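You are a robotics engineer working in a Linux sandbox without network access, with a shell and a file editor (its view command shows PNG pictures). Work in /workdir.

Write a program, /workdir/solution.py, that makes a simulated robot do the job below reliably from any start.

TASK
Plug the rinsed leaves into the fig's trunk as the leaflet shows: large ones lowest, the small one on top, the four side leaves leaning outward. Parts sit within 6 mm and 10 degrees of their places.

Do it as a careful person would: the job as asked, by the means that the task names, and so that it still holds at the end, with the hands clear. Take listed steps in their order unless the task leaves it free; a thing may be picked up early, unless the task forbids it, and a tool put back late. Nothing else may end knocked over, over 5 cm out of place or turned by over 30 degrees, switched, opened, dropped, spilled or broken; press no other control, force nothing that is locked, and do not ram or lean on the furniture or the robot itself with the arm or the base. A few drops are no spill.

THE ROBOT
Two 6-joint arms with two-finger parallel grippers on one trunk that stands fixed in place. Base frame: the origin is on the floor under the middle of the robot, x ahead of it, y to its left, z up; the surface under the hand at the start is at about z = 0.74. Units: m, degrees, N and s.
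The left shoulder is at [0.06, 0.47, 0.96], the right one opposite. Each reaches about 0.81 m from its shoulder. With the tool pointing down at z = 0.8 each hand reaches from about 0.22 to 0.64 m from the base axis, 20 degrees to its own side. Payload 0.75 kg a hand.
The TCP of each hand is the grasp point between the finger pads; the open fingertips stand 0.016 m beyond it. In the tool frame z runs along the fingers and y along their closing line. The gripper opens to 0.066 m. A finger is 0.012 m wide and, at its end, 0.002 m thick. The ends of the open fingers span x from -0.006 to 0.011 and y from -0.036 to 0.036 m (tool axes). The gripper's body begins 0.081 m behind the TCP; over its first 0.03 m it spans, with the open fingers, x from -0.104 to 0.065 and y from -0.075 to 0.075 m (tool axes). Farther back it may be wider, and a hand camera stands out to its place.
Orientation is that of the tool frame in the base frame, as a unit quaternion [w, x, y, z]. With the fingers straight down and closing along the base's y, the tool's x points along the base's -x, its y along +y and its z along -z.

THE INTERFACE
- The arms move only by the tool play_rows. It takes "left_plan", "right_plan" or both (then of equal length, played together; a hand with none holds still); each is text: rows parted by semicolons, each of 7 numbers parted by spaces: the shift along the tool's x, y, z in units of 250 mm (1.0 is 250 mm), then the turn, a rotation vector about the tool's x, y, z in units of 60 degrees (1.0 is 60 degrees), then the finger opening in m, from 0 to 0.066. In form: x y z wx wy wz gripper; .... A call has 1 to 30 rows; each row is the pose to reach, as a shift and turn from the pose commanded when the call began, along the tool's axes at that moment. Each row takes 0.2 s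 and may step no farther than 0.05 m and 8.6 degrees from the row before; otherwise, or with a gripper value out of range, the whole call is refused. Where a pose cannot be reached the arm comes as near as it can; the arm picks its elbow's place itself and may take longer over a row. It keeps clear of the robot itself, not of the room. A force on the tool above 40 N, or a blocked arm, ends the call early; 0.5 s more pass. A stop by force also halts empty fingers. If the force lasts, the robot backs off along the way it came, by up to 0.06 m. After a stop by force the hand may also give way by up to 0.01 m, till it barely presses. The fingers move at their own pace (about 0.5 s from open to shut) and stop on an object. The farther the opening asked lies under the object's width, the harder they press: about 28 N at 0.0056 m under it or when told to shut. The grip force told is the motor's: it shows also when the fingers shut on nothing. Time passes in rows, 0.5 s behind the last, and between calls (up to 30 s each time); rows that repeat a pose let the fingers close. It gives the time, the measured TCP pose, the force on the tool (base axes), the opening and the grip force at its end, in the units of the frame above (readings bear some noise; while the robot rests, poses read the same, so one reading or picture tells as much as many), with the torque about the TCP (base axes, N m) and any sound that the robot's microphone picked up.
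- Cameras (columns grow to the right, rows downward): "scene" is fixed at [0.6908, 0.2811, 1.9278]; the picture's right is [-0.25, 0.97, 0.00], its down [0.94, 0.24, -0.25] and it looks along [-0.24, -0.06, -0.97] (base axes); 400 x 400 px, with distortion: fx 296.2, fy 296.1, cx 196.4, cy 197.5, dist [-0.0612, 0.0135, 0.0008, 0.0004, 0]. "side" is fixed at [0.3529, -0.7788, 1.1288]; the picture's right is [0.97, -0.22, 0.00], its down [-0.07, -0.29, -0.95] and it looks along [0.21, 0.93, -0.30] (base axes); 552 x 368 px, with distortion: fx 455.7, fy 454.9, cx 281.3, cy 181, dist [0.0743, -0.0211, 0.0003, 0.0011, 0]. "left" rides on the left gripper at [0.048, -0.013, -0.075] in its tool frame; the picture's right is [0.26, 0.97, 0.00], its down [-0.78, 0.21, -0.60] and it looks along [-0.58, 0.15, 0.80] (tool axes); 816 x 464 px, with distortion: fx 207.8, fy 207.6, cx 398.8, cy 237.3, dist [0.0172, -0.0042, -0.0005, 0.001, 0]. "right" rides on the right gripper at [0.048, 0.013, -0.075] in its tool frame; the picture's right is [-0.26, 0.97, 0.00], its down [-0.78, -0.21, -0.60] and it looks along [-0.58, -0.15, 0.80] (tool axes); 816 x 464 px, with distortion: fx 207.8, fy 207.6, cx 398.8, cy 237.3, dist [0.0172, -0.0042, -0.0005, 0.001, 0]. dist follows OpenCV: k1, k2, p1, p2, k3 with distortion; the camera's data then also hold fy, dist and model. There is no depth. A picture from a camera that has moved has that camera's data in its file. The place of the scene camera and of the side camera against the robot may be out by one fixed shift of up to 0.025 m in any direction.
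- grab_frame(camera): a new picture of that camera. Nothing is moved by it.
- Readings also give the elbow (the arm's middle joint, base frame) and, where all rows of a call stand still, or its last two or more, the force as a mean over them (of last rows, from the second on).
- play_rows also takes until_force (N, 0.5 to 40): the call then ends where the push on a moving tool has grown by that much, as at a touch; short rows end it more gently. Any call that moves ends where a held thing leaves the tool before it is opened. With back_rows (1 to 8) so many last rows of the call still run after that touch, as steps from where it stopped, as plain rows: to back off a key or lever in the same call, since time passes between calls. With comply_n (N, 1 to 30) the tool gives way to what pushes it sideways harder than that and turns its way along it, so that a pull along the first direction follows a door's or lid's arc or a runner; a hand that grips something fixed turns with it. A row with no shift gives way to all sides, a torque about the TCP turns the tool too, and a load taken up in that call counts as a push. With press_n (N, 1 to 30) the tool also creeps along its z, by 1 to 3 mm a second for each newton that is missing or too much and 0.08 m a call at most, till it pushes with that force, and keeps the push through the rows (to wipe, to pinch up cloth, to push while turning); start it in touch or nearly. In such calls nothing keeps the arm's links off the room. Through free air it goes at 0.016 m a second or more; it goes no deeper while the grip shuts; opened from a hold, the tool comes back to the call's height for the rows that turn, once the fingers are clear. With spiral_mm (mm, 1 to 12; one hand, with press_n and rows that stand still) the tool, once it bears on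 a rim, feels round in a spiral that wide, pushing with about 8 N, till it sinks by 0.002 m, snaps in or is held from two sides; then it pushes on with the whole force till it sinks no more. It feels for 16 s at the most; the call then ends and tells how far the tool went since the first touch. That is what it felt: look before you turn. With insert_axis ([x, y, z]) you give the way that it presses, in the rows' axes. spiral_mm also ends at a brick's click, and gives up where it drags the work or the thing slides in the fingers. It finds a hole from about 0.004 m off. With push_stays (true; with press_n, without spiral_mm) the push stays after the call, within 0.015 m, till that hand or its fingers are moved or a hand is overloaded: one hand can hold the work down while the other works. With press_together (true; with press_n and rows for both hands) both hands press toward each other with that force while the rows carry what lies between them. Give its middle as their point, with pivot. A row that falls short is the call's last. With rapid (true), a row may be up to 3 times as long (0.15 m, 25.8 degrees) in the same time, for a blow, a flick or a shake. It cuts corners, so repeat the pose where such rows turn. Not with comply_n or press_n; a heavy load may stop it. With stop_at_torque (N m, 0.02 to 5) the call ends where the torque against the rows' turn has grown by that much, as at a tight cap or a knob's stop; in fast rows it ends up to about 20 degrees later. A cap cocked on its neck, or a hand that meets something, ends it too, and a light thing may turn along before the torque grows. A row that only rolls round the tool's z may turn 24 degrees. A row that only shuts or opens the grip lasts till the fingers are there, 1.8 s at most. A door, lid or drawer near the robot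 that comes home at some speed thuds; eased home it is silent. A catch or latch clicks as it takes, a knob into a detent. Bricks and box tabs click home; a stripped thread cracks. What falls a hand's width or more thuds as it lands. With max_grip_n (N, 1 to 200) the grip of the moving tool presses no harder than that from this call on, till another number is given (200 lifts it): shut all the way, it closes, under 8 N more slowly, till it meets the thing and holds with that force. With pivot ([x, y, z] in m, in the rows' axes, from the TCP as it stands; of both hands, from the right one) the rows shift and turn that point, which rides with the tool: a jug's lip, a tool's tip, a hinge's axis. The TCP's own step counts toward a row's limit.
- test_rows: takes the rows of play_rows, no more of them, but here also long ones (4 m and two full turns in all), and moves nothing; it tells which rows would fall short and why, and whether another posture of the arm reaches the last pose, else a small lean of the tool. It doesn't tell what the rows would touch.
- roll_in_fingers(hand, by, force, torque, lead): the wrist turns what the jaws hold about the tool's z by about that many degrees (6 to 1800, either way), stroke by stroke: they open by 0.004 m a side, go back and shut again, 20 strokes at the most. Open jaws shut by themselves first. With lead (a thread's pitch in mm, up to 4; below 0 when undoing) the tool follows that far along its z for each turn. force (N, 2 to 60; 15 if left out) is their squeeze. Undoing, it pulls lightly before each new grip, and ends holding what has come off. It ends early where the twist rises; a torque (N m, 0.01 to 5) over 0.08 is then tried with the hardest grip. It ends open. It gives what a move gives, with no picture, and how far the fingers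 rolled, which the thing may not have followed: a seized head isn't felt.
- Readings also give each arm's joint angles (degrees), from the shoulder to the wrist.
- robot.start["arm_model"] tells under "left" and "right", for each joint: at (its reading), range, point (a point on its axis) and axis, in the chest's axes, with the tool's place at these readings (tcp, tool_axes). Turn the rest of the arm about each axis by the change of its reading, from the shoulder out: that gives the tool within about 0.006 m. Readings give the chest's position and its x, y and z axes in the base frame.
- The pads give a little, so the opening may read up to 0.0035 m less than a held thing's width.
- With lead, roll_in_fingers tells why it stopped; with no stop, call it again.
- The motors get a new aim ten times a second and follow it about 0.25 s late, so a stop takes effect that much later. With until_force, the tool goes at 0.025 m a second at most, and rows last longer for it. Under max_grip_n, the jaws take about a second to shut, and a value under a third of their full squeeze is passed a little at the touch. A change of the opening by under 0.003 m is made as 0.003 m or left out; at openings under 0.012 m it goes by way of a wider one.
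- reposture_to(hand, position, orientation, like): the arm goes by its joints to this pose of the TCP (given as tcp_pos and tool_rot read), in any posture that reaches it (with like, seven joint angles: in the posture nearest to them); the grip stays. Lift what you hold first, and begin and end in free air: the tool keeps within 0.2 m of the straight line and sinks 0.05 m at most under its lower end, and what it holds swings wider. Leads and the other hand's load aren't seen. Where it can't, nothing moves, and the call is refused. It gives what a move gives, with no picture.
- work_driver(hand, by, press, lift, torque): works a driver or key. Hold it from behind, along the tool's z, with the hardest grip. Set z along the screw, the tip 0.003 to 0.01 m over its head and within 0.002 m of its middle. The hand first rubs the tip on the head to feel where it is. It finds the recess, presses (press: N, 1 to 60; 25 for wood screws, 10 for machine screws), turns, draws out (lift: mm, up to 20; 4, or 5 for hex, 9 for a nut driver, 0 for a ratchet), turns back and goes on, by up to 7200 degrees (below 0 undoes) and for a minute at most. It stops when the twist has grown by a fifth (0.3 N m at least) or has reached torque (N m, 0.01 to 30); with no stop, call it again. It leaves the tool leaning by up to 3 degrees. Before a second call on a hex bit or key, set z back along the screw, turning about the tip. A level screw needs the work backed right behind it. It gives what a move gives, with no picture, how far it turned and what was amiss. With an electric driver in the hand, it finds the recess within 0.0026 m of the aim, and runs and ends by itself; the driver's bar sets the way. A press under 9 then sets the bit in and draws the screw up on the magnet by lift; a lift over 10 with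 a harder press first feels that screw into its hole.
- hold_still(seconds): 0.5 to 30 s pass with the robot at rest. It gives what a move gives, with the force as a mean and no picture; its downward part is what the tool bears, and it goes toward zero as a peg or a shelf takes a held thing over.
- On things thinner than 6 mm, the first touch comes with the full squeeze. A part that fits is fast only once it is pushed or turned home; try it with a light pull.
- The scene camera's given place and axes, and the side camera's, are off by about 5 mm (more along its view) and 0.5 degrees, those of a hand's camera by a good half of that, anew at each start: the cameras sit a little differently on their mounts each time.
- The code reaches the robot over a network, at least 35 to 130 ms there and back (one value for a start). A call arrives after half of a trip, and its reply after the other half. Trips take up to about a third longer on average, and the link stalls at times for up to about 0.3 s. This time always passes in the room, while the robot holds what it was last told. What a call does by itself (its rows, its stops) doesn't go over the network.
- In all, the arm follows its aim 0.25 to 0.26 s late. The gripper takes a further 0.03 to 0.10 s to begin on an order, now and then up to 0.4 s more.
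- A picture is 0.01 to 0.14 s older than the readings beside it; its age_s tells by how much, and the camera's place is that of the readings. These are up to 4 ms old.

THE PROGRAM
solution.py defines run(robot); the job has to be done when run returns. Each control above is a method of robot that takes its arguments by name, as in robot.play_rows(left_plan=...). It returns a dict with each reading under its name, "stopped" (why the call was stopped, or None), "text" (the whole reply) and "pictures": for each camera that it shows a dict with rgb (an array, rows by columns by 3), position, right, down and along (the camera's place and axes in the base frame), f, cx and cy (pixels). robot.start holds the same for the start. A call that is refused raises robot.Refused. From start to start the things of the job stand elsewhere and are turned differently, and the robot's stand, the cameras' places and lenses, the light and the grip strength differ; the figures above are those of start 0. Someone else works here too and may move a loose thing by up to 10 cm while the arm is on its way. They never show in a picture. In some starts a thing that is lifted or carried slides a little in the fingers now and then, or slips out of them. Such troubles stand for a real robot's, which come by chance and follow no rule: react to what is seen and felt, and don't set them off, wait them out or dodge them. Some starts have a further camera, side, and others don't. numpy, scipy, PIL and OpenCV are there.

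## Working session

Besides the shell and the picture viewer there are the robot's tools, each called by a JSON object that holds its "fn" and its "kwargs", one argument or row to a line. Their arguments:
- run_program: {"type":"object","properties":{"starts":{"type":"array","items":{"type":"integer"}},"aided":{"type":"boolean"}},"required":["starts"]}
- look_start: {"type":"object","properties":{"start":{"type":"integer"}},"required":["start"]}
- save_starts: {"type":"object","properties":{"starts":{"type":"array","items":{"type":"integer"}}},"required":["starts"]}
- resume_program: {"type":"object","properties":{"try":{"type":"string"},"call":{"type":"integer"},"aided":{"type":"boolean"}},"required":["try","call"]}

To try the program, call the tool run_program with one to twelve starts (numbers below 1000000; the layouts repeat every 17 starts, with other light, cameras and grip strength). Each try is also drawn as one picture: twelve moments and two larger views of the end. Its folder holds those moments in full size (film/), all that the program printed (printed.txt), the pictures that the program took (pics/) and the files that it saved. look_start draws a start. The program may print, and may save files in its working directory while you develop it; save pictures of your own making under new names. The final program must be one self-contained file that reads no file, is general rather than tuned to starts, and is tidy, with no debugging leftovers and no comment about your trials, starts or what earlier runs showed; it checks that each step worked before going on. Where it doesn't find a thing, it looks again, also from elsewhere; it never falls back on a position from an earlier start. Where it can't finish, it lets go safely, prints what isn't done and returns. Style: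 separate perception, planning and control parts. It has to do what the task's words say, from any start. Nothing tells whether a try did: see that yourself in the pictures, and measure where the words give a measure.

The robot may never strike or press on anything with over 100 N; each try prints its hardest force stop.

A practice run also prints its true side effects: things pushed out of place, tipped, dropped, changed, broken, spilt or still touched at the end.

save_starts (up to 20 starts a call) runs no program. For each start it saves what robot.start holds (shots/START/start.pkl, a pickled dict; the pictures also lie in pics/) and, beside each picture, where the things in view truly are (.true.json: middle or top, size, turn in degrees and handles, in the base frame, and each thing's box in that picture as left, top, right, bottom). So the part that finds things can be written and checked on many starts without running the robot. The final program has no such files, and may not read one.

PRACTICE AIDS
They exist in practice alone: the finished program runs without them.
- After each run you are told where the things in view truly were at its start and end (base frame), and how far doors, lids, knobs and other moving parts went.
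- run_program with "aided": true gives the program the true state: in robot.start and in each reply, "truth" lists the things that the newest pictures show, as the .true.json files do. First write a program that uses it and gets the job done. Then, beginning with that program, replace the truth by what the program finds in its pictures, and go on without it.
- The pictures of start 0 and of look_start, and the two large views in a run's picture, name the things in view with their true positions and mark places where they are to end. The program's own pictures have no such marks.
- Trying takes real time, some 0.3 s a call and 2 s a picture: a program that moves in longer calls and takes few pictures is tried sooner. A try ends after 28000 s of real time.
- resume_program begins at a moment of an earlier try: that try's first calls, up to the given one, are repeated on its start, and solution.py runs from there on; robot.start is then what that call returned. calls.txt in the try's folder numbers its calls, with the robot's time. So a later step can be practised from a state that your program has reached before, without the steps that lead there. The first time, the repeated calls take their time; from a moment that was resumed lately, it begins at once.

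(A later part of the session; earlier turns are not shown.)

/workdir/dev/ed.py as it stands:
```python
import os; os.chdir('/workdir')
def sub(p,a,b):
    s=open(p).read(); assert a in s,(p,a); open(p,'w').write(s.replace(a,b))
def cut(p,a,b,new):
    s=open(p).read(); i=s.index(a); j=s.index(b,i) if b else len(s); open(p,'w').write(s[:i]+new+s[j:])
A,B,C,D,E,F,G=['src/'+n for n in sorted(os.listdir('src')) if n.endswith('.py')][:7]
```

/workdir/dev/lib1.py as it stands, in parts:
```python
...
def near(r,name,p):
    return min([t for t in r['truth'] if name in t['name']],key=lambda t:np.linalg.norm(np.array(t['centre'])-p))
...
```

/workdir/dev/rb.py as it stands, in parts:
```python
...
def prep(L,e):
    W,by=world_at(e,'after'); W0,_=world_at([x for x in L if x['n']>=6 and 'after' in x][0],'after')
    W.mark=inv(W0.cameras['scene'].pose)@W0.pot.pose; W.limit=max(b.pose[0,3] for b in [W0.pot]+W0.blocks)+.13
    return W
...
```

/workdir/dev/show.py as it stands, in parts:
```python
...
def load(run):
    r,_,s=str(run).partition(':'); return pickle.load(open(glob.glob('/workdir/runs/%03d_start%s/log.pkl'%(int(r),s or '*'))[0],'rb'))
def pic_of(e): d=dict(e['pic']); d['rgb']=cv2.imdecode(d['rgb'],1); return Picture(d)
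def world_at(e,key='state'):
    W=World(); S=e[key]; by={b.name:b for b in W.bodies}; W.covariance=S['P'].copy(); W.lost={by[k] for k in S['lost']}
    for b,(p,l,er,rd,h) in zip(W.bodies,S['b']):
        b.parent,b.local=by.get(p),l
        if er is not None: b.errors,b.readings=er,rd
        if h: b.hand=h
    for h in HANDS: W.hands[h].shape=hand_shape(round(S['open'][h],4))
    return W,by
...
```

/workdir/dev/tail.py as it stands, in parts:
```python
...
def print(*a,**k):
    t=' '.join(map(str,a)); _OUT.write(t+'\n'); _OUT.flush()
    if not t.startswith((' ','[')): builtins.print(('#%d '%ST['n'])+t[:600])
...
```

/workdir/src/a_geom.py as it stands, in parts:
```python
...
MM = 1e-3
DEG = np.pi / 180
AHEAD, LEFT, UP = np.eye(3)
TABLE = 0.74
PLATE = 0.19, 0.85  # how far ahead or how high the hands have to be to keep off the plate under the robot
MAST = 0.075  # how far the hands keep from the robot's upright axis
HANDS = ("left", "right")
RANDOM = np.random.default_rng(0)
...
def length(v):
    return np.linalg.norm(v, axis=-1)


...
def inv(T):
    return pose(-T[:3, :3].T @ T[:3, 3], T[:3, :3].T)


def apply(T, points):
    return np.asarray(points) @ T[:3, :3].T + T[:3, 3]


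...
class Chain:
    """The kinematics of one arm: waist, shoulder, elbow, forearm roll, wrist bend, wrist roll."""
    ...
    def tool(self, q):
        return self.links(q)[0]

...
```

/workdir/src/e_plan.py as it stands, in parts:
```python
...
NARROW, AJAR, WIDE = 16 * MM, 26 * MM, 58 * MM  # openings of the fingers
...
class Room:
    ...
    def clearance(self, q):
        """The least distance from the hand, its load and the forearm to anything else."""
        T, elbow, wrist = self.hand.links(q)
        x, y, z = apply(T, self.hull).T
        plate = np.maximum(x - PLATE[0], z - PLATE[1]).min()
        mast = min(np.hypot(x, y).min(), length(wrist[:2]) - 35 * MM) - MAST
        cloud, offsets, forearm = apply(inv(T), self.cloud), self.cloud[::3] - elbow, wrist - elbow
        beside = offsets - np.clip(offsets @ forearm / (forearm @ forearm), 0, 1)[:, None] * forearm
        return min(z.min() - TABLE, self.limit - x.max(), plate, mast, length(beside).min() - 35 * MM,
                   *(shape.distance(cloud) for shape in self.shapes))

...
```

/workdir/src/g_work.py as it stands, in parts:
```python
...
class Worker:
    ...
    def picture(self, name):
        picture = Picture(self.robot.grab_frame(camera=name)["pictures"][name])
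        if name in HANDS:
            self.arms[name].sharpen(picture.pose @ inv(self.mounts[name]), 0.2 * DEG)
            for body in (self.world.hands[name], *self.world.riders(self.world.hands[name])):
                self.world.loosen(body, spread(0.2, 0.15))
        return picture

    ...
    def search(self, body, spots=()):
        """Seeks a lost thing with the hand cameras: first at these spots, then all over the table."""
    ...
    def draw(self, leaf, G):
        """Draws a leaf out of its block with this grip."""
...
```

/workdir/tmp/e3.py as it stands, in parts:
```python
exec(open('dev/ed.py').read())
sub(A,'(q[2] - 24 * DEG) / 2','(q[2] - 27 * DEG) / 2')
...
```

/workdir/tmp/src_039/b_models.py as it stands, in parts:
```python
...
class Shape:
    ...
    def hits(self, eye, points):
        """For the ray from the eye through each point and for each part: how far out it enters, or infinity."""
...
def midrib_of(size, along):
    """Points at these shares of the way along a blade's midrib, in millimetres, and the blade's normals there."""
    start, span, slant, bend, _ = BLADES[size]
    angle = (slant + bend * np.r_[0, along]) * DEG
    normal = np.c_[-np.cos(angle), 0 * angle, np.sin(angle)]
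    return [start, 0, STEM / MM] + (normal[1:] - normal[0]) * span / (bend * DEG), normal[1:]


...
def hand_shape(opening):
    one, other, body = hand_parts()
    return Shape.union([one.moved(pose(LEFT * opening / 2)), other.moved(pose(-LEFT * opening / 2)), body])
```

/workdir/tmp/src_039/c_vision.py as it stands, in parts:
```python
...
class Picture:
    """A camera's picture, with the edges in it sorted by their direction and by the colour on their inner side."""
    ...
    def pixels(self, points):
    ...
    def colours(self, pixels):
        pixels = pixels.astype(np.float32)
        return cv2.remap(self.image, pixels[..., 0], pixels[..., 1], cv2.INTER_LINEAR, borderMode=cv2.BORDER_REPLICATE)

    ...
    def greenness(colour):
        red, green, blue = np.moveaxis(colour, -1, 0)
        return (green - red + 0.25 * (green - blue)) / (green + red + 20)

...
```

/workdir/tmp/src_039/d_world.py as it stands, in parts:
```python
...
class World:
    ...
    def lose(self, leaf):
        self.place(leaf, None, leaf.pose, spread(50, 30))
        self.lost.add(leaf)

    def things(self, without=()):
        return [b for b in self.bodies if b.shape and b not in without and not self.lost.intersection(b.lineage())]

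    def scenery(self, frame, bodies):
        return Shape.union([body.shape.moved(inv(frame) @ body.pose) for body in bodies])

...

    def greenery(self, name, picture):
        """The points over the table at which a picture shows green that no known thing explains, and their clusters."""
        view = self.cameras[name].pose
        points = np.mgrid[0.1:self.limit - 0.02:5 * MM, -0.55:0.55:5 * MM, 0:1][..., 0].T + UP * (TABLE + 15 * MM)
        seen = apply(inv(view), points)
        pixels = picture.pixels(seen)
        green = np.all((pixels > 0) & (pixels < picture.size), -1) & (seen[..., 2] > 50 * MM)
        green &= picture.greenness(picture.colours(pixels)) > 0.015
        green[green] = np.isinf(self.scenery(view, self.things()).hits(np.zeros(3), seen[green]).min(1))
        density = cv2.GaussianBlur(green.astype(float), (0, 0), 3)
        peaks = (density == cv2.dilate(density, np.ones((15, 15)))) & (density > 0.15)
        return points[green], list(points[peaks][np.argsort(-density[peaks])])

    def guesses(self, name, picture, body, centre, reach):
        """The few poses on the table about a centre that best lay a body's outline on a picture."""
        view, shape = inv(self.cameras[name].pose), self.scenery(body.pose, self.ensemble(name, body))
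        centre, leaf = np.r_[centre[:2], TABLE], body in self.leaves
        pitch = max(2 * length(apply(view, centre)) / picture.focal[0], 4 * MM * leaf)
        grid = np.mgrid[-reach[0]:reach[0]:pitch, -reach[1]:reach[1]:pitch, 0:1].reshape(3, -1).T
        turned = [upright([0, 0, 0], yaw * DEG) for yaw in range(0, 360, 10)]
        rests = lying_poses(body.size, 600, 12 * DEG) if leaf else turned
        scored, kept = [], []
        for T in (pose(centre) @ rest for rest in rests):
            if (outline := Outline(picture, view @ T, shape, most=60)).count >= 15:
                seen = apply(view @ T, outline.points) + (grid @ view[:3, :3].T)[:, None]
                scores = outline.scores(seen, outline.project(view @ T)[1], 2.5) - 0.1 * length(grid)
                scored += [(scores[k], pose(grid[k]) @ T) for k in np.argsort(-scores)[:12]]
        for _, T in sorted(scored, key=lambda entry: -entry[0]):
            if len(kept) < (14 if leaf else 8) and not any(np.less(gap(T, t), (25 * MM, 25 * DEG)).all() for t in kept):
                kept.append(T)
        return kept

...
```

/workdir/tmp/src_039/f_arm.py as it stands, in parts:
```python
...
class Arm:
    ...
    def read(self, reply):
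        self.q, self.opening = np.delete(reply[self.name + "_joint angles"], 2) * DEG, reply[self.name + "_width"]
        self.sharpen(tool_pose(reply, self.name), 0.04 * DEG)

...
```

View /workdir/runs/040_start122/film.png

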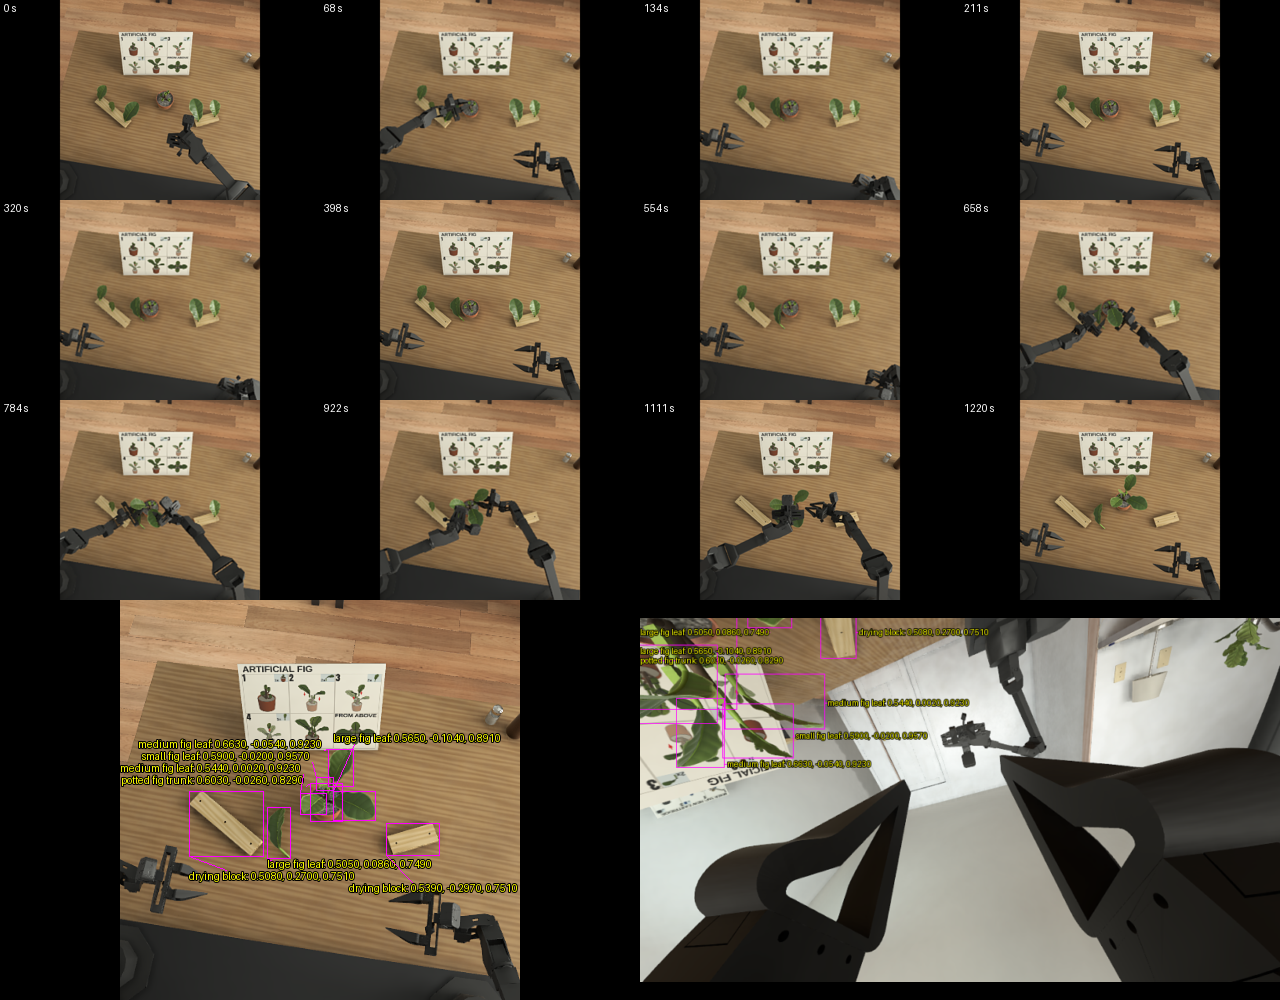

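```bash
cd /workdir; cat src/c_vision.py; cat > tmp/s18.py <<'EOF'
exec(open('/workdir/dev/rb.py').read().split("def build")[0])
L=load('40:122')['log']; E={e['n']:e for e in L}
e=E[18]; W=prep(L,E[17]); pic=pic_of(e); leaf=W.leaves[0]; W.lose(leaf)
pts,spots=W.greenery('scene',pic); print(len(pts),np.round(spots,2)[:20])
view=W.cameras['scene'].pose
im=draw(pic,[(pic.pixels(apply(inv(view),pts)),(255,0,255))],None,2,.8); im0=draw(pic,[],None,2,.8)
cv2.imwrite('tmp/a.png',np.hstack([im0,im])[200:])
EOF
python tmp/s18.py
```

```text
# ==================================================================== perception: fitting a shape to a picture

class Picture:
    """A camera's picture, with the edges in it sorted by their direction and by the colour on their inner side."""

    TURNS = 12

    def __init__(self, data):
        self.image = data["rgb"].astype(np.float32)
        self.size = np.array(self.image.shape[1::-1])
        self.focal, self.centre = np.array([data["f"], data.get("fy", data["f"])]), np.array([data["cx"], data["cy"]])
        self.distortion = data.get("dist", np.zeros(5))
        u, _, v = np.linalg.svd(np.c_[data["right"], data["down"], data["along"]])
        self.pose = pose(data["position"], u @ v)
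        self.maps = {}

    def pixels(self, points):
        depth = np.maximum(points[..., 2], MM)
        x, y = points[..., 0] / depth, points[..., 1] / depth
        r = np.minimum(x * x + y * y, 5.5)
        k1, k2, p1, p2, k3 = self.distortion
        gain = 1 + r * (k1 + r * (k2 + r * k3))
        return np.stack([x * gain + 2 * p1 * x * y + p2 * (r + 2 * x * x),
                         y * gain + 2 * p2 * x * y + p1 * (r + 2 * y * y)], -1) * self.focal + self.centre

    def colours(self, pixels):
        pixels = pixels.astype(np.float32)
        return cv2.remap(self.image, pixels[..., 0], pixels[..., 1], cv2.INTER_LINEAR, borderMode=cv2.BORDER_REPLICATE)

    @staticmethod
    def greenness(colour):
        red, green, blue = np.moveaxis(colour, -1, 0)
        return (green - red + 0.25 * (green - blue)) / (green + red + 20)

    @staticmethod
    def likeness(tone, inner, outer):
        """How well the colours on both sides of an edge suit the outline of a part with this tone, from 0 to 1."""
        if tone in (SHOOT, BLADE):
            green = Picture.greenness(inner)
            lead = green - Picture.greenness(outer)
            plain = np.minimum(green - 0.01, lead + 0.03 if tone == BLADE else 1)
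            value = np.maximum(plain, np.minimum(green + 0.035, lead - 0.015)) / 0.06
        elif tone == BLACK:
            value = np.minimum((outer - inner).mean(-1) / 6, (140 - inner.mean(-1)) / 50)
        elif tone == CLAY:
            red, beside = ((c[..., 0] - c[..., 1]) / (c[..., 0] + c[..., 1] + 10) for c in (inner, outer))
            value = np.maximum(red - 0.14, np.minimum(red - 0.1, red - beside + 0.02)) / 0.08
        else:
            value = (inner[..., 0] - inner[..., 2]) / (inner[..., 0] + inner[..., 2] + 10) / 0.08
        return np.clip(value, 0, 1)

    def contours(self):
        """The edge pixels, the directions of their normals, and the colours behind and before them."""
        smooth = cv2.GaussianBlur(self.image, (0, 0), 0.7)
        red, green, blue = np.moveaxis(np.log(smooth + 25), -1, 0)
        layers = np.stack([(red + green + blue) / 3, 1.8 * (red - green), (red + green) / 2 - blue], -1)
        dx, dy = (cv2.Sobel(layers, cv2.CV_32F, *order) for order in ((1, 0), (0, 1)))
        strongest = np.argmax(dx * dx + dy * dy, -1)[..., None]
        dx, dy = (np.take_along_axis(d, strongest, -1)[..., 0] for d in (dx, dy))
        rows, columns = np.nonzero(cv2.Canny(np.int16(1000 * dx), np.int16(1000 * dy), 200, 350, L2gradient=True))
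        normals = unit(np.c_[dx[rows, columns], dy[rows, columns]])
        pixels, normals = np.tile(np.c_[columns, rows], (2, 1)), np.r_[normals, -normals]
        inner, outer = (smooth[tuple(np.clip(np.rint(pixels + side * normals), 0, self.size - 1).astype(int).T[::-1])]
                        for side in (-1.8, 1.8))
        return pixels, bearing(normals.T), inner, outer

    def distances(self, tone):
        """For each direction, a map of the distance to the next such edge of a part with this tone."""
        if tone not in self.maps:
            pixels, angles, inner, outer = self.contours
            suited = self.likeness(tone, inner, outer) > 0.5
            layers = np.ones((self.TURNS, *self.size[::-1]), np.uint8)
            for turn, layer in enumerate(layers):
                chosen = suited & (np.abs(wrap(angles - turn * 2 * np.pi / self.TURNS)) < 27 * DEG)
                layer[pixels[chosen, 1], pixels[chosen, 0]] = 0
                layer[:] = 2 * np.minimum(cv2.distanceTransform(layer, cv2.DIST_L2, 3), 127)
            layers[:, [0, -1]] = layers[:, :, [0, -1]] = 255
            self.maps[tone] = layers
        return self.maps[tone]

    def misses(self, pixels, normals, tones):
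        """For sets of outline pixels, the distance from each one to the next edge that suits it."""
        column, row = np.moveaxis(np.clip(np.rint(pixels), 0, self.size - 1).astype(int), -1, 0)
        turn = np.rint(bearing(normals.T) * self.TURNS / (2 * np.pi)).astype(int) % self.TURNS
        result = np.zeros(row.shape)
        for tone in set(tones):
            chosen = tones == tone
            result[..., chosen] = self.distances(tone)[turn[chosen], row[..., chosen], column[..., chosen]] / 2
        return result

    def snap(self, pixels, normals, tones, reach):
        """Seeks an edge along each normal. Returns how far out it lies, and how sure it is from 0 to 1."""
        steps = np.arange(-reach - 2.5, reach + 2.6, 0.5)
        line, tangents = pixels[:, None] + normals[:, None] * steps[:, None], normals[:, None, ::-1] * [1, -1]
        profile = sum(self.colours(line + tangents * side) for side in (-1.2, 0, 1.2)) / 3
        change, inner, outer, steps = profile[:, 5:-3] - profile[:, 3:-5], profile[:, :-8], profile[:, 8:], steps[4:-4]
        height = np.sqrt(change.mean(-1) ** 2 + 4 * change.var(-1))
        strength = height / ((inner + outer).mean(-1) / 2 + 25)
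        for tone in set(tones):
            strength[tones == tone] *= self.likeness(tone, inner[tones == tone], outer[tones == tone])
        before, peak, after = height[:, :-2], height[:, 1:-1], height[:, 2:]
        strength = strength[:, 1:-1] * (peak >= before) * (peak > after)
        offsets = steps[1:-1] + 0.25 * (before - after) / np.minimum(before - 2 * peak + after, -1e-6)
        best = np.arange(len(pixels)), np.argmax(strength / (strength + 0.12) / (1 + (steps[1:-1] / reach) ** 2), 1)
        return np.clip(offsets[best], -reach, reach), strength[best] ** 2 / (strength[best] ** 2 + 0.04 ** 2)


class Outline:
    """The samples of a shape's outline that a camera should see; T and the other shapes are in the camera's frame."""

    # For each tone: how far the model may be off, and how much a sample counts in the search.
    SLACK = np.array([0, 0.2, 1.2, 0.35, 0.8, 0.5, 0.7]) * MM
    WEIGHT = np.array([0, 1.5, 1, 1, 0.7, 0.5, 0.3])

    def __init__(self, picture, T, shape, others=None, most=300):
        eye = inv(T)[:3, 3]
        points, stretch, one, two = np.moveaxis(shape.edges, 1, 0)
        tones, rays = shape.tones[shape.owners], unit(points - eye)
        facing = np.array([np.sum(rays * one, 1), np.sum(rays * two, 1)])
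        crease = (facing.max(0) < -0.15) & (np.sum(one * two, 1) < 0.3) & np.isin(tones, (SHOOT, WOOD))
        seen = apply(T, points)
        pixels = picture.pixels(seen)
        inside = np.all((pixels > 3) & (pixels < picture.size - 4), 1) & (seen[:, 2] > 15 * MM)
        kept = np.flatnonzero(((facing.prod(0) < 0) | crease) & inside & (tones != UNSEEN))
        spans = length(picture.pixels(apply(T, points[kept] + stretch[kept])) - pixels[kept])
        kept = kept[np.diff(np.floor(np.cumsum(np.r_[0, spans]) / 2.5)) > 0]

        outward = unit(np.cross(rays[kept], stretch[kept]))
        outward *= np.sign(np.sum(outward * (one + two)[kept], 1))[:, None]
        ranges = length(points[kept] - eye)
        beside = points[kept] + outward * (ranges * 1.5 / picture.focal[0])[:, None]
        hits = shape.hits(eye, beside)
        hits[np.arange(len(kept)), shape.owners[kept]] = np.inf
        behind = shape.tones
        if others:
            hits, behind = np.c_[hits, others.hits(np.zeros(3), apply(T, beside))], np.r_[behind, others.tones]
        free = ~np.any((hits < ranges[:, None] + MM) | (np.isfinite(hits) & (behind == tones[kept, None])), 1)
        self.count = free.sum()
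        chosen = np.flatnonzero(free)[np.linspace(0, self.count - 1, min(most, self.count)).astype(int)]
        self.picture, self.points, self.tones = picture, points[kept[chosen]], tones[kept[chosen]]
        self.tangents, self.outward = unit(stretch[kept[chosen]]), outward[chosen]
        self.slack = np.hypot(0.35, self.SLACK[self.tones] * picture.focal[0] / ranges[chosen])
        self.weights = self.WEIGHT[self.tones] / max(self.WEIGHT[self.tones].sum(), 1)

    def project(self, T):
        """The samples' pixels, their outward normals, and how the pixels move with a step of the shape."""
        pixels = self.picture.pixels(apply(T, self.points))
        shifted = [self.picture.pixels(apply(T, self.points + 1e-5 * axis)) for axis in np.eye(3)]
        slopes = np.stack(shifted - pixels, -1) / 1e-5
        normals = unit(np.einsum("nij,nj->ni", slopes, self.tangents))[:, ::-1] * [1, -1]
        normals *= np.sign(np.einsum("ni,nij,nj->n", normals, slopes, self.outward))[:, None]
        return pixels, normals, np.concatenate([slopes, np.cross(self.points[:, None], slopes)], -1)

    def scores(self, seen, normals, scale):
        """How well sets of the samples, in the camera's frame, lie on edges; scale is the tolerance in pixels."""
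        misses = self.picture.misses(self.picture.pixels(seen), normals, self.tones)
        return 1 / (1 + (misses / scale) ** 2) @ self.weights

    def search(self, T, covariance):
        """The likeliest step from T, found by a population of guesses that is narrowed down."""
        _, normals, slopes = self.project(T)
        root = np.linalg.cholesky(covariance)
        _, spread, axes = np.linalg.svd(slopes.reshape(-1, 6) @ root / np.sqrt(len(slopes)), full_matrices=False)
        guesses = np.r_[np.zeros((1, 6)), RANDOM.normal(size=(1500, 6))]
        for scale in np.geomspace(np.clip(spread[0] / 2, 3, 12), 2, 5):
            steps = guesses @ axes @ root.T
            turns = T[:3, :3] @ Rotation.from_rotvec(steps[:, 3:]).as_matrix()
            seen = self.points @ turns.transpose(0, 2, 1) + apply(T, steps[:, :3])[:, None]
            scores = self.scores(seen, normals, scale) - np.sum(guesses ** 2, 1) / 200
            elite = guesses[np.argsort(-scores)[:24]]
            sizes = np.minimum(0.6 * scale / spread, 0.7) * RANDOM.uniform(0.2, 1, (480, 1))
            guesses = np.r_[elite, np.repeat(elite, 20, 0) + RANDOM.normal(size=(480, 6)) * sizes]
        return steps[np.argmax(scores)]

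    def refine(self, T, covariance, step):
        """Draws the outline onto the edges. Returns the step from T, its covariance and the share that fits."""
        prior = np.linalg.inv(covariance)
        for reach in (4, 3, 3, 2, 2, 2):
            pixels, normals, slopes = self.project(T @ nudge(step))
            offsets, sure = self.picture.snap(pixels, normals, self.tones, reach)
            slopes, slack = np.einsum("ni,nij->nj", normals, slopes), np.maximum(self.slack, (reach - 1.5) / 2)
            weights = sure / (slack ** 2 * (1 + (offsets / (1.5 * slack)) ** 2) ** 2) / 4
            information = prior + slopes.T @ (slopes * weights[:, None])
            step = step + np.linalg.solve(information, slopes.T @ (weights * offsets) - prior @ step)
        return step, np.linalg.inv(information), self.weights @ ((sure > 0.4) & (np.abs(offsets) < 0.6 + self.slack))
3335 [[ 0.11 -0.4   0.76]
 [ 0.1  -0.4   0.76]
 [ 0.11 -0.39  0.76]
 [ 0.1  -0.39  0.76]
 [ 0.1  -0.38  0.76]
 [ 0.11 -0.38  0.76]
 [ 0.11 -0.38  0.76]
 [ 0.1  -0.38  0.76]
 [ 0.1  -0.37  0.76]
 [ 0.11 -0.37  0.76]
 [ 0.1  -0.38  0.76]
 [ 0.11 -0.38  0.76]
 [ 0.1  -0.37  0.76]
 [ 0.11 -0.37  0.76]
 [ 0.11 -0.36  0.76]
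 [ 0.1  -0.36  0.76]
 [ 0.1  -0.34  0.76]
 [ 0.11 -0.34  0.76]
 [ 0.1  -0.36  0.76]
 [ 0.11 -0.36  0.76]]
```

View /workdir/tmp/a.png

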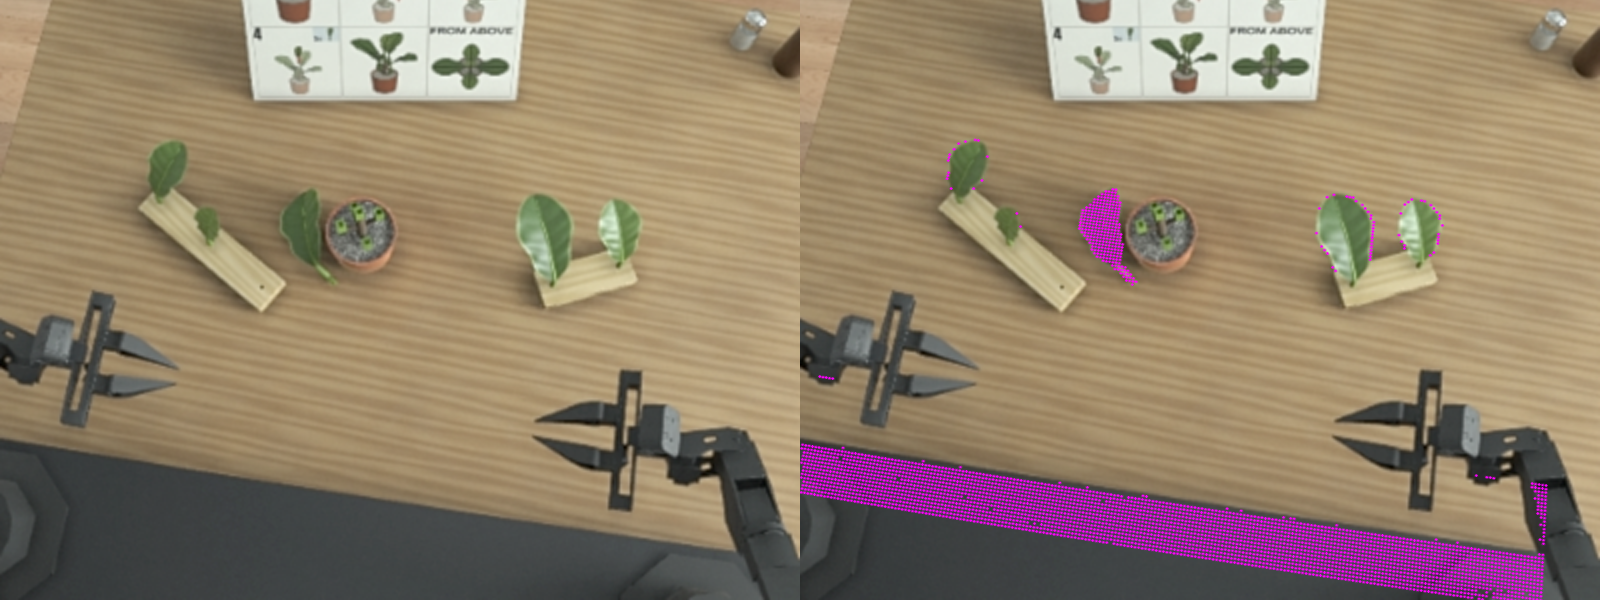

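```bash
cd /workdir; cat > tmp/s19.py <<'EOF'
exec(open('/workdir/dev/rb.py').read().split("def build")[0])
def yel(c): r,g,b=np.moveaxis(c,-1,0); return (g-b)/(g+b+20)
rows=[]
for d in sorted(glob.glob('/workdir/runs/0[34][04589]_start*')):
    if not os.path.exists(d+'/log.pkl'): continue
    D=pickle.load(open(d+'/log.pkl','rb')); L=D['log']
    e=[x for x in L if x['name']=='scene' and 'after' in x][:1]
    if not e: continue
    e=e[0]; W,_=world_at(e,'after'); pic=pic_of(e); view=inv(W.cameras['scene'].pose)
    P=np.mgrid[0.1:0.14:.005,-.3:.3:.005,0:1][...,0].T+UP*.755; c=pic.colours(pic.pixels(apply(view,P))).reshape(-1,3)
    B=np.vstack([apply(l.pose,(midrib_of(l.size,np.linspace(.3,.8,12))[0]+LEFT*s)*MM) for l in W.leaves for s in (-10,-5,5,10)])[None]
    k=pic.colours(pic.pixels(apply(view,B)))[0]
    hull=hand_shape(WIDE).cloud; hull=hull[ConvexHull(hull).vertices]; near=[]
    for name,q0,path,q1,aim,free in D['moves']:
        ch=Chain(name); pp=[q0]+list(path)
        for a,b in zip(pp,pp[1:]):
            for q in np.linspace(a,b,8 if np.abs(a-b).max()>.3 else 2):
                p=apply(ch.tool(q),hull)-ch.shoulder; near.append(length(np.c_[p[:,:2],np.maximum(p[:,2],0)]).min())
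    print(d[-12:],'plate',np.median(c,0),'g %.3f y %.3f/%.3f'%(np.median(Picture.greenness(c)),np.median(yel(c)),np.percentile(yel(c),95)),'leaf g',np.percentile(Picture.greenness(k),[10,50]),'y',np.percentile(yel(k),[10,50]),'base %.0f'%(min(near)*1e3),flush=True)
EOF
python tmp/s19.py > tmp/o1.txt; sort -k1,1 tmp/o1.txt | awk '{print}' | cut -c1-140 | head -70
python - <<'EOF'
exec(open('/workdir/dev/rb.py').read().split("def build")[0])
import re
hull=hand_shape(WIDE).cloud; hull=hull[ConvexHull(hull).vertices]; ch=Chain('right')
for l in open('/workdir/runs/040_start122/trace.txt'):
    if "robot's body" in l and '!!' in l:
        q=np.delete(eval(re.search(r'right_joint angles: (\[.*?\])',l)[1]),2)*DEG; p=apply(ch.tool(q),hull)-ch.shoulder; dd=length(np.c_[p[:,:2],np.maximum(p[:,2],0)]); print(np.round(q/DEG),dd.min(),p[dd.argmin()])
EOF
```

```text
/030_start48 plate [44.07 42.61 41.93] g -0.010 y 0.007/0.025 leaf g [0.12 0.15] y [0.26 0.32] base 214
/030_start49 plate [45.1  42.06 39.76] g -0.023 y 0.021/0.030 leaf g [0.1  0.13] y [0.23 0.29] base 178
/030_start50 plate [45.57 43.63 42.33] g -0.016 y 0.013/0.039 leaf g [0.03 0.11] y [0.18 0.3 ] base 130
/030_start51 plate [47.56 45.44 43.  ] g -0.012 y 0.018/0.092 leaf g [0.1  0.13] y [0.18 0.28] base 178
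/030_start52 plate [41.54 42.06 44.89] g -0.001 y -0.026/-0.016 leaf g [0.06 0.13] y [0.07 0.24] base 139
/030_start53 plate [48.8  46.43 45.54] g -0.018 y 0.009/0.017 leaf g [0.07 0.11] y [0.13 0.27] base 143
/030_start54 plate [36.44 36.57 37.  ] g -0.000 y -0.002/0.019 leaf g [-0.09 -0.08] y [0.16 0.16] base 143
/030_start55 plate [47.13 46.73 44.26] g 0.001 y 0.021/0.041 leaf g [0.1  0.14] y [0.25 0.3 ] base 140
/030_start56 plate [43.36 41.65 39.  ] g -0.011 y 0.027/0.035 leaf g [0.1  0.13] y [0.2  0.31] base 137
/030_start57 plate [67.   71.78 72.  ] g 0.023 y -0.020/0.151 leaf g [0.14 0.17] y [0.14 0.26] base 197
/030_start58 plate [48.8  50.82 51.41] g 0.015 y -0.007/0.000 leaf g [0.14 0.16] y [0.21 0.26] base 143
/030_start59 plate [43.   41.56 39.82] g -0.012 y 0.018/0.038 leaf g [0.1  0.13] y [0.22 0.3 ] base 161
/034_start74 plate [45.5  44.83 44.98] g -0.007 y -0.001/0.020 leaf g [0.12 0.14] y [0.21 0.29] base 209
/034_start75 plate [56.95 54.98 53.33] g -0.009 y 0.013/0.024 leaf g [0.11 0.13] y [0.24 0.3 ] base 144
/034_start78 plate [45.62 47.11 48.04] g 0.012 y -0.007/0.007 leaf g [0.07 0.15] y [0.09 0.26] base 141
/034_start81 plate [58.91 56.21 55.  ] g -0.017 y 0.009/0.016 leaf g [0.06 0.12] y [0.12 0.27] base 176
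/034_start84 plate [48.31 47.59 46.63] g -0.005 y 0.009/0.017 leaf g [0.06 0.13] y [0.11 0.28] base 129
/034_start86 plate [54.92 51.23 48.75] g -0.022 y 0.022/0.030 leaf g [0.09 0.12] y [0.21 0.32] base 136
/035_start87 plate [41.59 42.11 41.96] g 0.005 y 0.001/0.020 leaf g [0.1  0.14] y [0.14 0.27] base 148
/035_start88 plate [46.04 42.08 40.39] g -0.033 y 0.017/0.029 leaf g [0.04 0.1 ] y [0.12 0.29] base 167
/035_start89 plate [47.02 48.65 49.02] g 0.011 y -0.005/0.015 leaf g [0.11 0.16] y [0.23 0.28] base 192
/035_start90 plate [58.2  54.24 50.05] g -0.023 y 0.034/0.042 leaf g [0.04 0.1 ] y [0.12 0.28] base 136
/035_start91 plate [51.32 49.61 48.5 ] g -0.011 y 0.011/0.027 leaf g [0.09 0.12] y [0.15 0.29] base 228
/035_start92 plate [62.9 60.4 56.6] g -0.010 y 0.028/0.038 leaf g [0.1  0.12] y [0.2 0.3] base 226
/035_start93 plate [48.69 47.78 47.51] g -0.007 y 0.002/0.017 leaf g [0.11 0.14] y [0.22 0.27] base 177
/035_start94 plate [58.08 59.07 58.94] g 0.007 y 0.001/0.014 leaf g [0.06 0.13] y [0.08 0.23] base 194
/035_start95 plate [41.15 38.02 38.01] g -0.031 y 0.000/0.010 leaf g [0.06 0.11] y [0.19 0.28] base 142
/035_start96 plate [46.   44.29 41.36] g -0.010 y 0.027/0.035 leaf g [0.09 0.12] y [0.23 0.3 ] base 161
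/035_start97 plate [35.54 36.56 36.88] g 0.010 y -0.004/0.018 leaf g [0.12 0.16] y [0.23 0.29] base 196
/035_start98 plate [51.47 51.82 51.12] g 0.004 y 0.005/0.018 leaf g [0.1  0.14] y [0.15 0.26] base 171
/038_start99 plate [45.44 44.07 41.  ] g -0.006 y 0.030/0.053 leaf g [0.12 0.15] y [0.29 0.33] base 207
/040_start96 plate [45.98 44.34 41.42] g -0.010 y 0.027/0.035 leaf g [0.09 0.12] y [0.23 0.3 ] base 165
038_start100 plate [41.25 39.65 39.49] g -0.015 y 0.002/0.019 leaf g [0.1  0.13] y [0.22 0.28] base 171
038_start101 plate [47.32 46.57 44.29] g -0.001 y 0.020/0.040 leaf g [0.06 0.13] y [0.22 0.28] base 147
038_start102 plate [42.43 38.96 36.89] g -0.024 y 0.023/0.056 leaf g [0.08 0.12] y [0.18 0.32] base 182
038_start103 plate [45.78 46.16 49.73] g -0.005 y -0.031/-0.016 leaf g [0.08 0.13] y [0.09 0.24] base 141
038_start104 plate [66.7  67.65 65.65] g 0.007 y 0.011/0.025 leaf g [0.07 0.14] y [0.11 0.28] base 150
038_start105 plate [47.   47.25 45.15] g 0.007 y 0.018/0.027 leaf g [0.08 0.14] y [0.16 0.29] base 193
038_start106 plate [41.25 42.86 45.01] g 0.011 y -0.019/-0.007 leaf g [0.12 0.16] y [0.21 0.26] base 185
038_start107 plate [47.75 47.3  46.96] g -0.004 y 0.004/0.016 leaf g [0.1  0.14] y [0.19 0.3 ] base 138
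038_start108 plate [45.48 43.49 42.84] g -0.018 y 0.005/0.019 leaf g [0.1  0.13] y [0.21 0.29] base 207
038_start109 plate [45.88 45.07 43.81] g -0.004 y 0.013/0.021 leaf g [0.12 0.14] y [0.25 0.31] base 156
038_start110 plate [41.53 42.15 42.02] g 0.006 y 0.000/0.010 leaf g [0.12 0.16] y [0.24 0.29] base 148
039_start101 plate [47.3  46.6  44.28] g -0.001 y 0.020/0.041 leaf g [0.06 0.13] y [0.22 0.28] base 132
039_start111 plate [43.02 40.45 37.33] g -0.018 y 0.033/0.050 leaf g [0.05 0.1 ] y [0.18 0.3 ] base 188
039_start112 plate [47.3  47.19 47.84] g -0.002 y -0.007/0.009 leaf g [0.09 0.14] y [0.13 0.28] base 142
039_start113 plate [36.52 37.66 39.71] g 0.005 y -0.020/-0.011 leaf g [0.09 0.15] y [0.21 0.26] base 119
039_start114 plate [51.4  50.02 47.99] g -0.007 y 0.019/0.027 leaf g [0.09 0.14] y [0.28 0.33] base 200
039_start115 plate [55.3  55.78 56.39] g -0.000 y -0.007/0.008 leaf g [0.06 0.13] y [0.08 0.26] base 175
039_start116 plate [52.15 52.61 52.38] g 0.004 y 0.002/0.019 leaf g [0.12 0.15] y [0.22 0.3 ] base 206
039_start117 plate [31.95 31.55 32.02] g -0.006 y -0.005/0.015 leaf g [0.12 0.15] y [0.25 0.3 ] base 167
039_start118 plate [42.92 50.14 54.94] g 0.054 y -0.037/-0.028 leaf g [0.12 0.19] y [0.08 0.24] base 129
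039_start119 plate [58.08 58.22 54.24] g 0.001 y 0.001/0.173 leaf g [0.11 0.14] y [0.16 0.29] base 179
039_start120 plate [49.97 45.42 42.41] g -0.035 y 0.034/0.204 leaf g [0.05 0.11] y [0.14 0.32] base 128
039_start121 plate [48.72 47.74 45.84] g -0.006 y 0.010/0.149 leaf g [0.07 0.12] y [0.11 0.26] base 145
040_start112 plate [47.22 47.12 48.04] g -0.002 y -0.007/0.009 leaf g [0.09 0.14] y [0.13 0.28] base 140
040_start113 plate [36.55 37.72 39.73] g 0.005 y -0.020/-0.011 leaf g [0.09 0.15] y [0.21 0.26] base 164
040_start114 plate [51.38 50.01 48.  ] g -0.007 y 0.019/0.026 leaf g [0.09 0.14] y [0.27 0.33] base 206
040_start122 plate [47.47 51.06 51.94] g 0.029 y -0.006/0.000 leaf g [0.09 0.17] y [0.1  0.25] base 56
040_start123 plate [44.67 44.32 41.92] g 0.002 y 0.022/0.037 leaf g [0.11 0.14] y [0.25 0.31] base 179
040_start124 plate [58.67 55.64 52.33] g -0.015 y 0.028/0.036 leaf g [0.06 0.12] y [0.13 0.29] base 134
040_start125 plate [45.67 47.73 49.37] g 0.014 y -0.014/-0.003 leaf g [0.14 0.16] y [0.2  0.26] base 197
040_start126 plate [63.   64.5  64.02] g 0.010 y 0.004/0.012 leaf g [0.13 0.16] y [0.24 0.29] base 220
040_start127 plate [41.07 42.18 43.38] g 0.009 y -0.009/0.013 leaf g [0.13 0.16] y [0.23 0.28] base 217
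040_start128 plate [26.5  25.5  25.28] g -0.015 y 0.001/0.019 leaf g [0.05 0.12] y [0.1  0.26] base 196
040_start129 plate [43.79 42.49 44.04] g -0.014 y -0.015/-0.008 leaf g [0.07 0.13] y [0.11 0.26] base 140
[   9.  -35.  152. -150.  -75.   16.] 0.07200590043679048 [0.07 0.02 0.01]
[ -26.  -17.  147. -159.  -79.    4.] 0.09394775707068281 [ 0.09 -0.03 -0.02]
[  12.  -25.  150. -158.  -73.   24.] 0.08216874425375864 [0.08 0.01 0.01]
[  -4.  -28.  152. -153.  -74.   26.] 0.06582561582653586 [0.06 0.   0.01]
[  14.  -28.  152. -156.  -71.   42.] 0.06777601007370625 [0.06 0.03 0.01]
[   1.  -39.  153. -156.  -78.    2.] 0.07447312886978258 [ 0.07  0.02 -0.01]
[  19.  -14.  145. -164.  -74.   28.] 0.1042572299856905 [ 0.09  0.05 -0.02]
[   5.  -34.  154. -154.  -73.   37.] 0.05665861558759664 [0.05 0.02 0.02]
[   2.  -32.  152. -157.  -75.   69.] 0.06108924086435104 [0.05 0.01 0.02]
[  -6.  -19.  147. -166.  -77.   -3.] 0.08733012720796468 [ 0.06 -0.    0.06]
```

```bash
cd /workdir; cat > tmp/e4.py <<'EOF'
exec(open('dev/ed.py').read())
sub(A,'''MAST = 0.075  # how far the hands keep from the robot's upright axis
''','''MAST, COLUMN = 0.075, 0.1  # how far a hand keeps from the robot's upright axis, and from that under its shoulder
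''')
sub(E,'''        x, y, z = apply(T, self.hull).T
''','''        x, y, z = (hull := apply(T, self.hull)).T
''')
sub(E,'''        cloud, offsets, forearm = apply''','''        column = length(np.maximum(hull - self.chain.shoulder, [-np.inf, -np.inf, 0])).min() - COLUMN
        cloud, offsets, forearm = apply''')
sub(E,'plate, mast, length(beside)','plate, mast, column, length(beside)')
cut(D,'    def greenery(self','    def guesses(self','''    def greenery(self, name, picture):
        """The points over the table at which a picture shows green that no known thing explains, and their clusters."""
        view = self.cameras[name].pose
        points = np.mgrid[0.1:self.limit - 0.02:5 * MM, -0.55:0.55:5 * MM, 0:1][..., 0].T + UP * (TABLE + 15 * MM)
        seen = apply(inv(view), points)
        pixels = picture.pixels(seen)
        green = np.all((pixels > 0) & (pixels < picture.size), -1) & (seen[..., 2] > 50 * MM)
        green[green] = picture.leafiness(picture.colours(pixels)[green])
        green[green] = np.isinf(self.scenery(view, self.things()).hits(np.zeros(3), seen[green]).min(1))
        density, spots = cv2.GaussianBlur(green.astype(float), (0, 0), 3), []
        while density.max() > 0.15:
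            spots.append(points.reshape(-1, 3)[density.argmax()])
            density[length(points - spots[-1]) < 50 * MM] = 0
        return points[green], spots

''')
sub(D,'picture.leafiness(','picture.foliage(')
sub(C,'''    @staticmethod
    def likeness(''','''    @staticmethod
    def foliage(colours):
        """Which of the colours are those of leaves, whatever the camera's cast; most of the others are the table's."""
        _, green, blue = colours.T
        greenness, vivid = Picture.greenness(colours), green - blue > 0.06 * (green + blue + 20)
        return vivid & (greenness > np.percentile(np.r_[greenness[vivid], 0], 40) + 0.085)

    @staticmethod
    def likeness(''')
EOF
python tmp/e4.py; cat > tmp/s20.py <<'EOF'
exec(open('/workdir/dev/rb.py').read().split("def build")[0])
def yel(c): r,g,b=np.moveaxis(c,-1,0); return (g-b)/(g+b+20)
for d in sorted(glob.glob('/workdir/runs/0[34][04589]_start*')):
    if not os.path.exists(d+'/log.pkl'): continue
    L=pickle.load(open(d+'/log.pkl','rb'))['log']; out=d[-12:]
    for cam in ('scene','left','right'):
        e=[x for x in L if x['name']==cam and 'after' in x and x['n']>4][:1]
        if not e: continue
        e=e[0]; W=prep(L,e); pic=pic_of(e); view=W.cameras[cam].pose
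        points = np.mgrid[0.1:W.limit - 0.02:5 * MM, -0.55:0.55:5 * MM, 0:1][..., 0].T + UP * (TABLE + 15 * MM)
        seen = apply(inv(view), points); pixels = pic.pixels(seen)
        ok = np.all((pixels > 0) & (pixels < pic.size), -1) & (seen[..., 2] > 50 * MM); c=pic.colours(pixels)[ok]; g=Picture.greenness(c)[yel(c)>.06]
        W.lost=set(); p,s=W.greenery(cam,pic)
        out+=' | %s %s n%d s%d'%(cam[0],np.round(np.percentile(g,[40,80])*1e3).astype(int),len(p),len(s))
    print(out,flush=True)
EOF
python tmp/s20.py
```

```text
/030_start48 | s [-90 -77] n66 s0 | l [-63 -41] n15 s0 | r [-42 166] n53 s3
/030_start49 | s [-95 -80] n77 s0 | l [-73 -46] n18 s0 | r [-67  74] n124 s5
/030_start50 | s [-107  -94] n53 s0 | l [-79 -45] n33 s0 | r [-80 -68] n30 s2
/030_start51 | s [-87 -70] n48 s0 | l [-32 -18] n7 s0 | r [-67 -54] n0 s0
/030_start52 | s [-80 -65] n54 s0 | l [  7 114] n0 s0 | r [-59 146] n241 s9
/030_start53 | s [-97 -79] n67 s0 | l [-35 145] n1 s0 | r [-96 -82] n98 s3
/030_start54 | s [-77 -67] n715 s13 | l [-53 -25] n283 s8 | r [-70 -49] n251 s8
/030_start55 | s [-80 -63] n58 s0 | l [-107  -79] n24 s0 | r [-74 -36] n238 s8
/030_start56 | s [-95 -78] n51 s0 | l [-61 -35] n28 s0 | r [-74 -48] n0 s0
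/030_start57 | s [-49 -37] n46 s0 | l [-67  51] n5 s0 | r [ 51 154] n17 s1
/030_start58 | s [-64 -52] n73 s1 | l [-40 -12] n21 s0 | r [-33 173] n6 s0
/030_start59 | s [-97 -81] n89 s0 | l [-77 -47] n72 s1 | r [-72 -60] n37 s2
/034_start74 | s [-86 -71] n58 s0 | l [32 56] n0 s0 | r [-78 -30] n189 s8
/034_start75 | s [-87 -72] n53 s0 | l [-54 -29] n9 s0 | r [-66 115] n50 s3
/034_start78 | s [-72 -60] n72 s0 | l [-48 -26] n11 s0 | r [-41 -33] n0 s0
/034_start81 | s [-97 -80] n63 s0 | l [-54 -34] n52 s2 | r [-47 -16] n0 s0
/034_start84 | s [-88 -71] n49 s0 | l [-93 -48] n97 s2 | r [-86 -74] n7 s1
/034_start86 | s [-99 -83] n62 s1 | l [-61 -33] n36 s0 | r [-81 -71] n3 s0
/035_start87 | s [-75 -59] n57 s0 | l [-77 -60] n18 s0 | r [-72 -61] n0 s0
/035_start88 | s [-114  -98] n44 s0 | l [-89 -76] n0 s0 | r [-100  114] n137 s3
/035_start89 | s [-70 -55] n50 s0 | l [-85 -59] n52 s1 | r [-56  29] n228 s7
/035_start90 | s [-104  -86] n70 s0 | l [-69 -41] n34 s0 | r [-95 -30] n58 s3
/035_start91 | s [-86 -68] n35 s0 | l [26 47] n0 s0 | r [-50 169] n129 s2
/035_start92 | s [-84 -71] n38 s0 | l [-81 -52] n16 s0 | r [-47 133] n73 s4
/035_start93 | s [-83 -69] n49 s0 | l [-51 -29] n15 s0 | r [-57 -48] n3 s0
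/035_start94 | s [-68 -56] n57 s0 | l [-70 -39] n24 s0 | r [-52  47] n153 s7
/035_start95 | s [-114 -101] n51 s0 | l [-77 -52] n32 s0 | r [-80 -67] n0 s0
/035_start96 | s [-102  -85] n45 s0 | l [-78 -61] n0 s0 | r [-75  24] n218 s7Traceback (most recent call last):
  File "/workdir/tmp/s20.py", line 14, in <module>
    out+=' | %s %s n%d s%d'%(cam[0],np.round(np.percentile(g,[40,80])*1e3).astype(int),len(p),len(s))
                                             ~~~~~~~~~~~~~^^^^^^^^^^^
    return _quantile_unchecked(
        a, q, axis, out, overwrite_input, method, keepdims, weights)
    return _ureduce(a,
                    func=_quantile_ureduce_func,
    ...<5 lines>...
                    overwrite_input=overwrite_input,
                    method=method)
    r = func(a, **kwargs)
    result = _quantile(arr,
                       quantiles=q,
    ...<2 lines>...
                       out=out,
                       weights=wgt)
    slices_having_nans = np.isnan(arr[-1, ...])
                                  ~~~^^^^^^^^^
IndexError: index -1 is out of bounds for axis 0 with size 0
```

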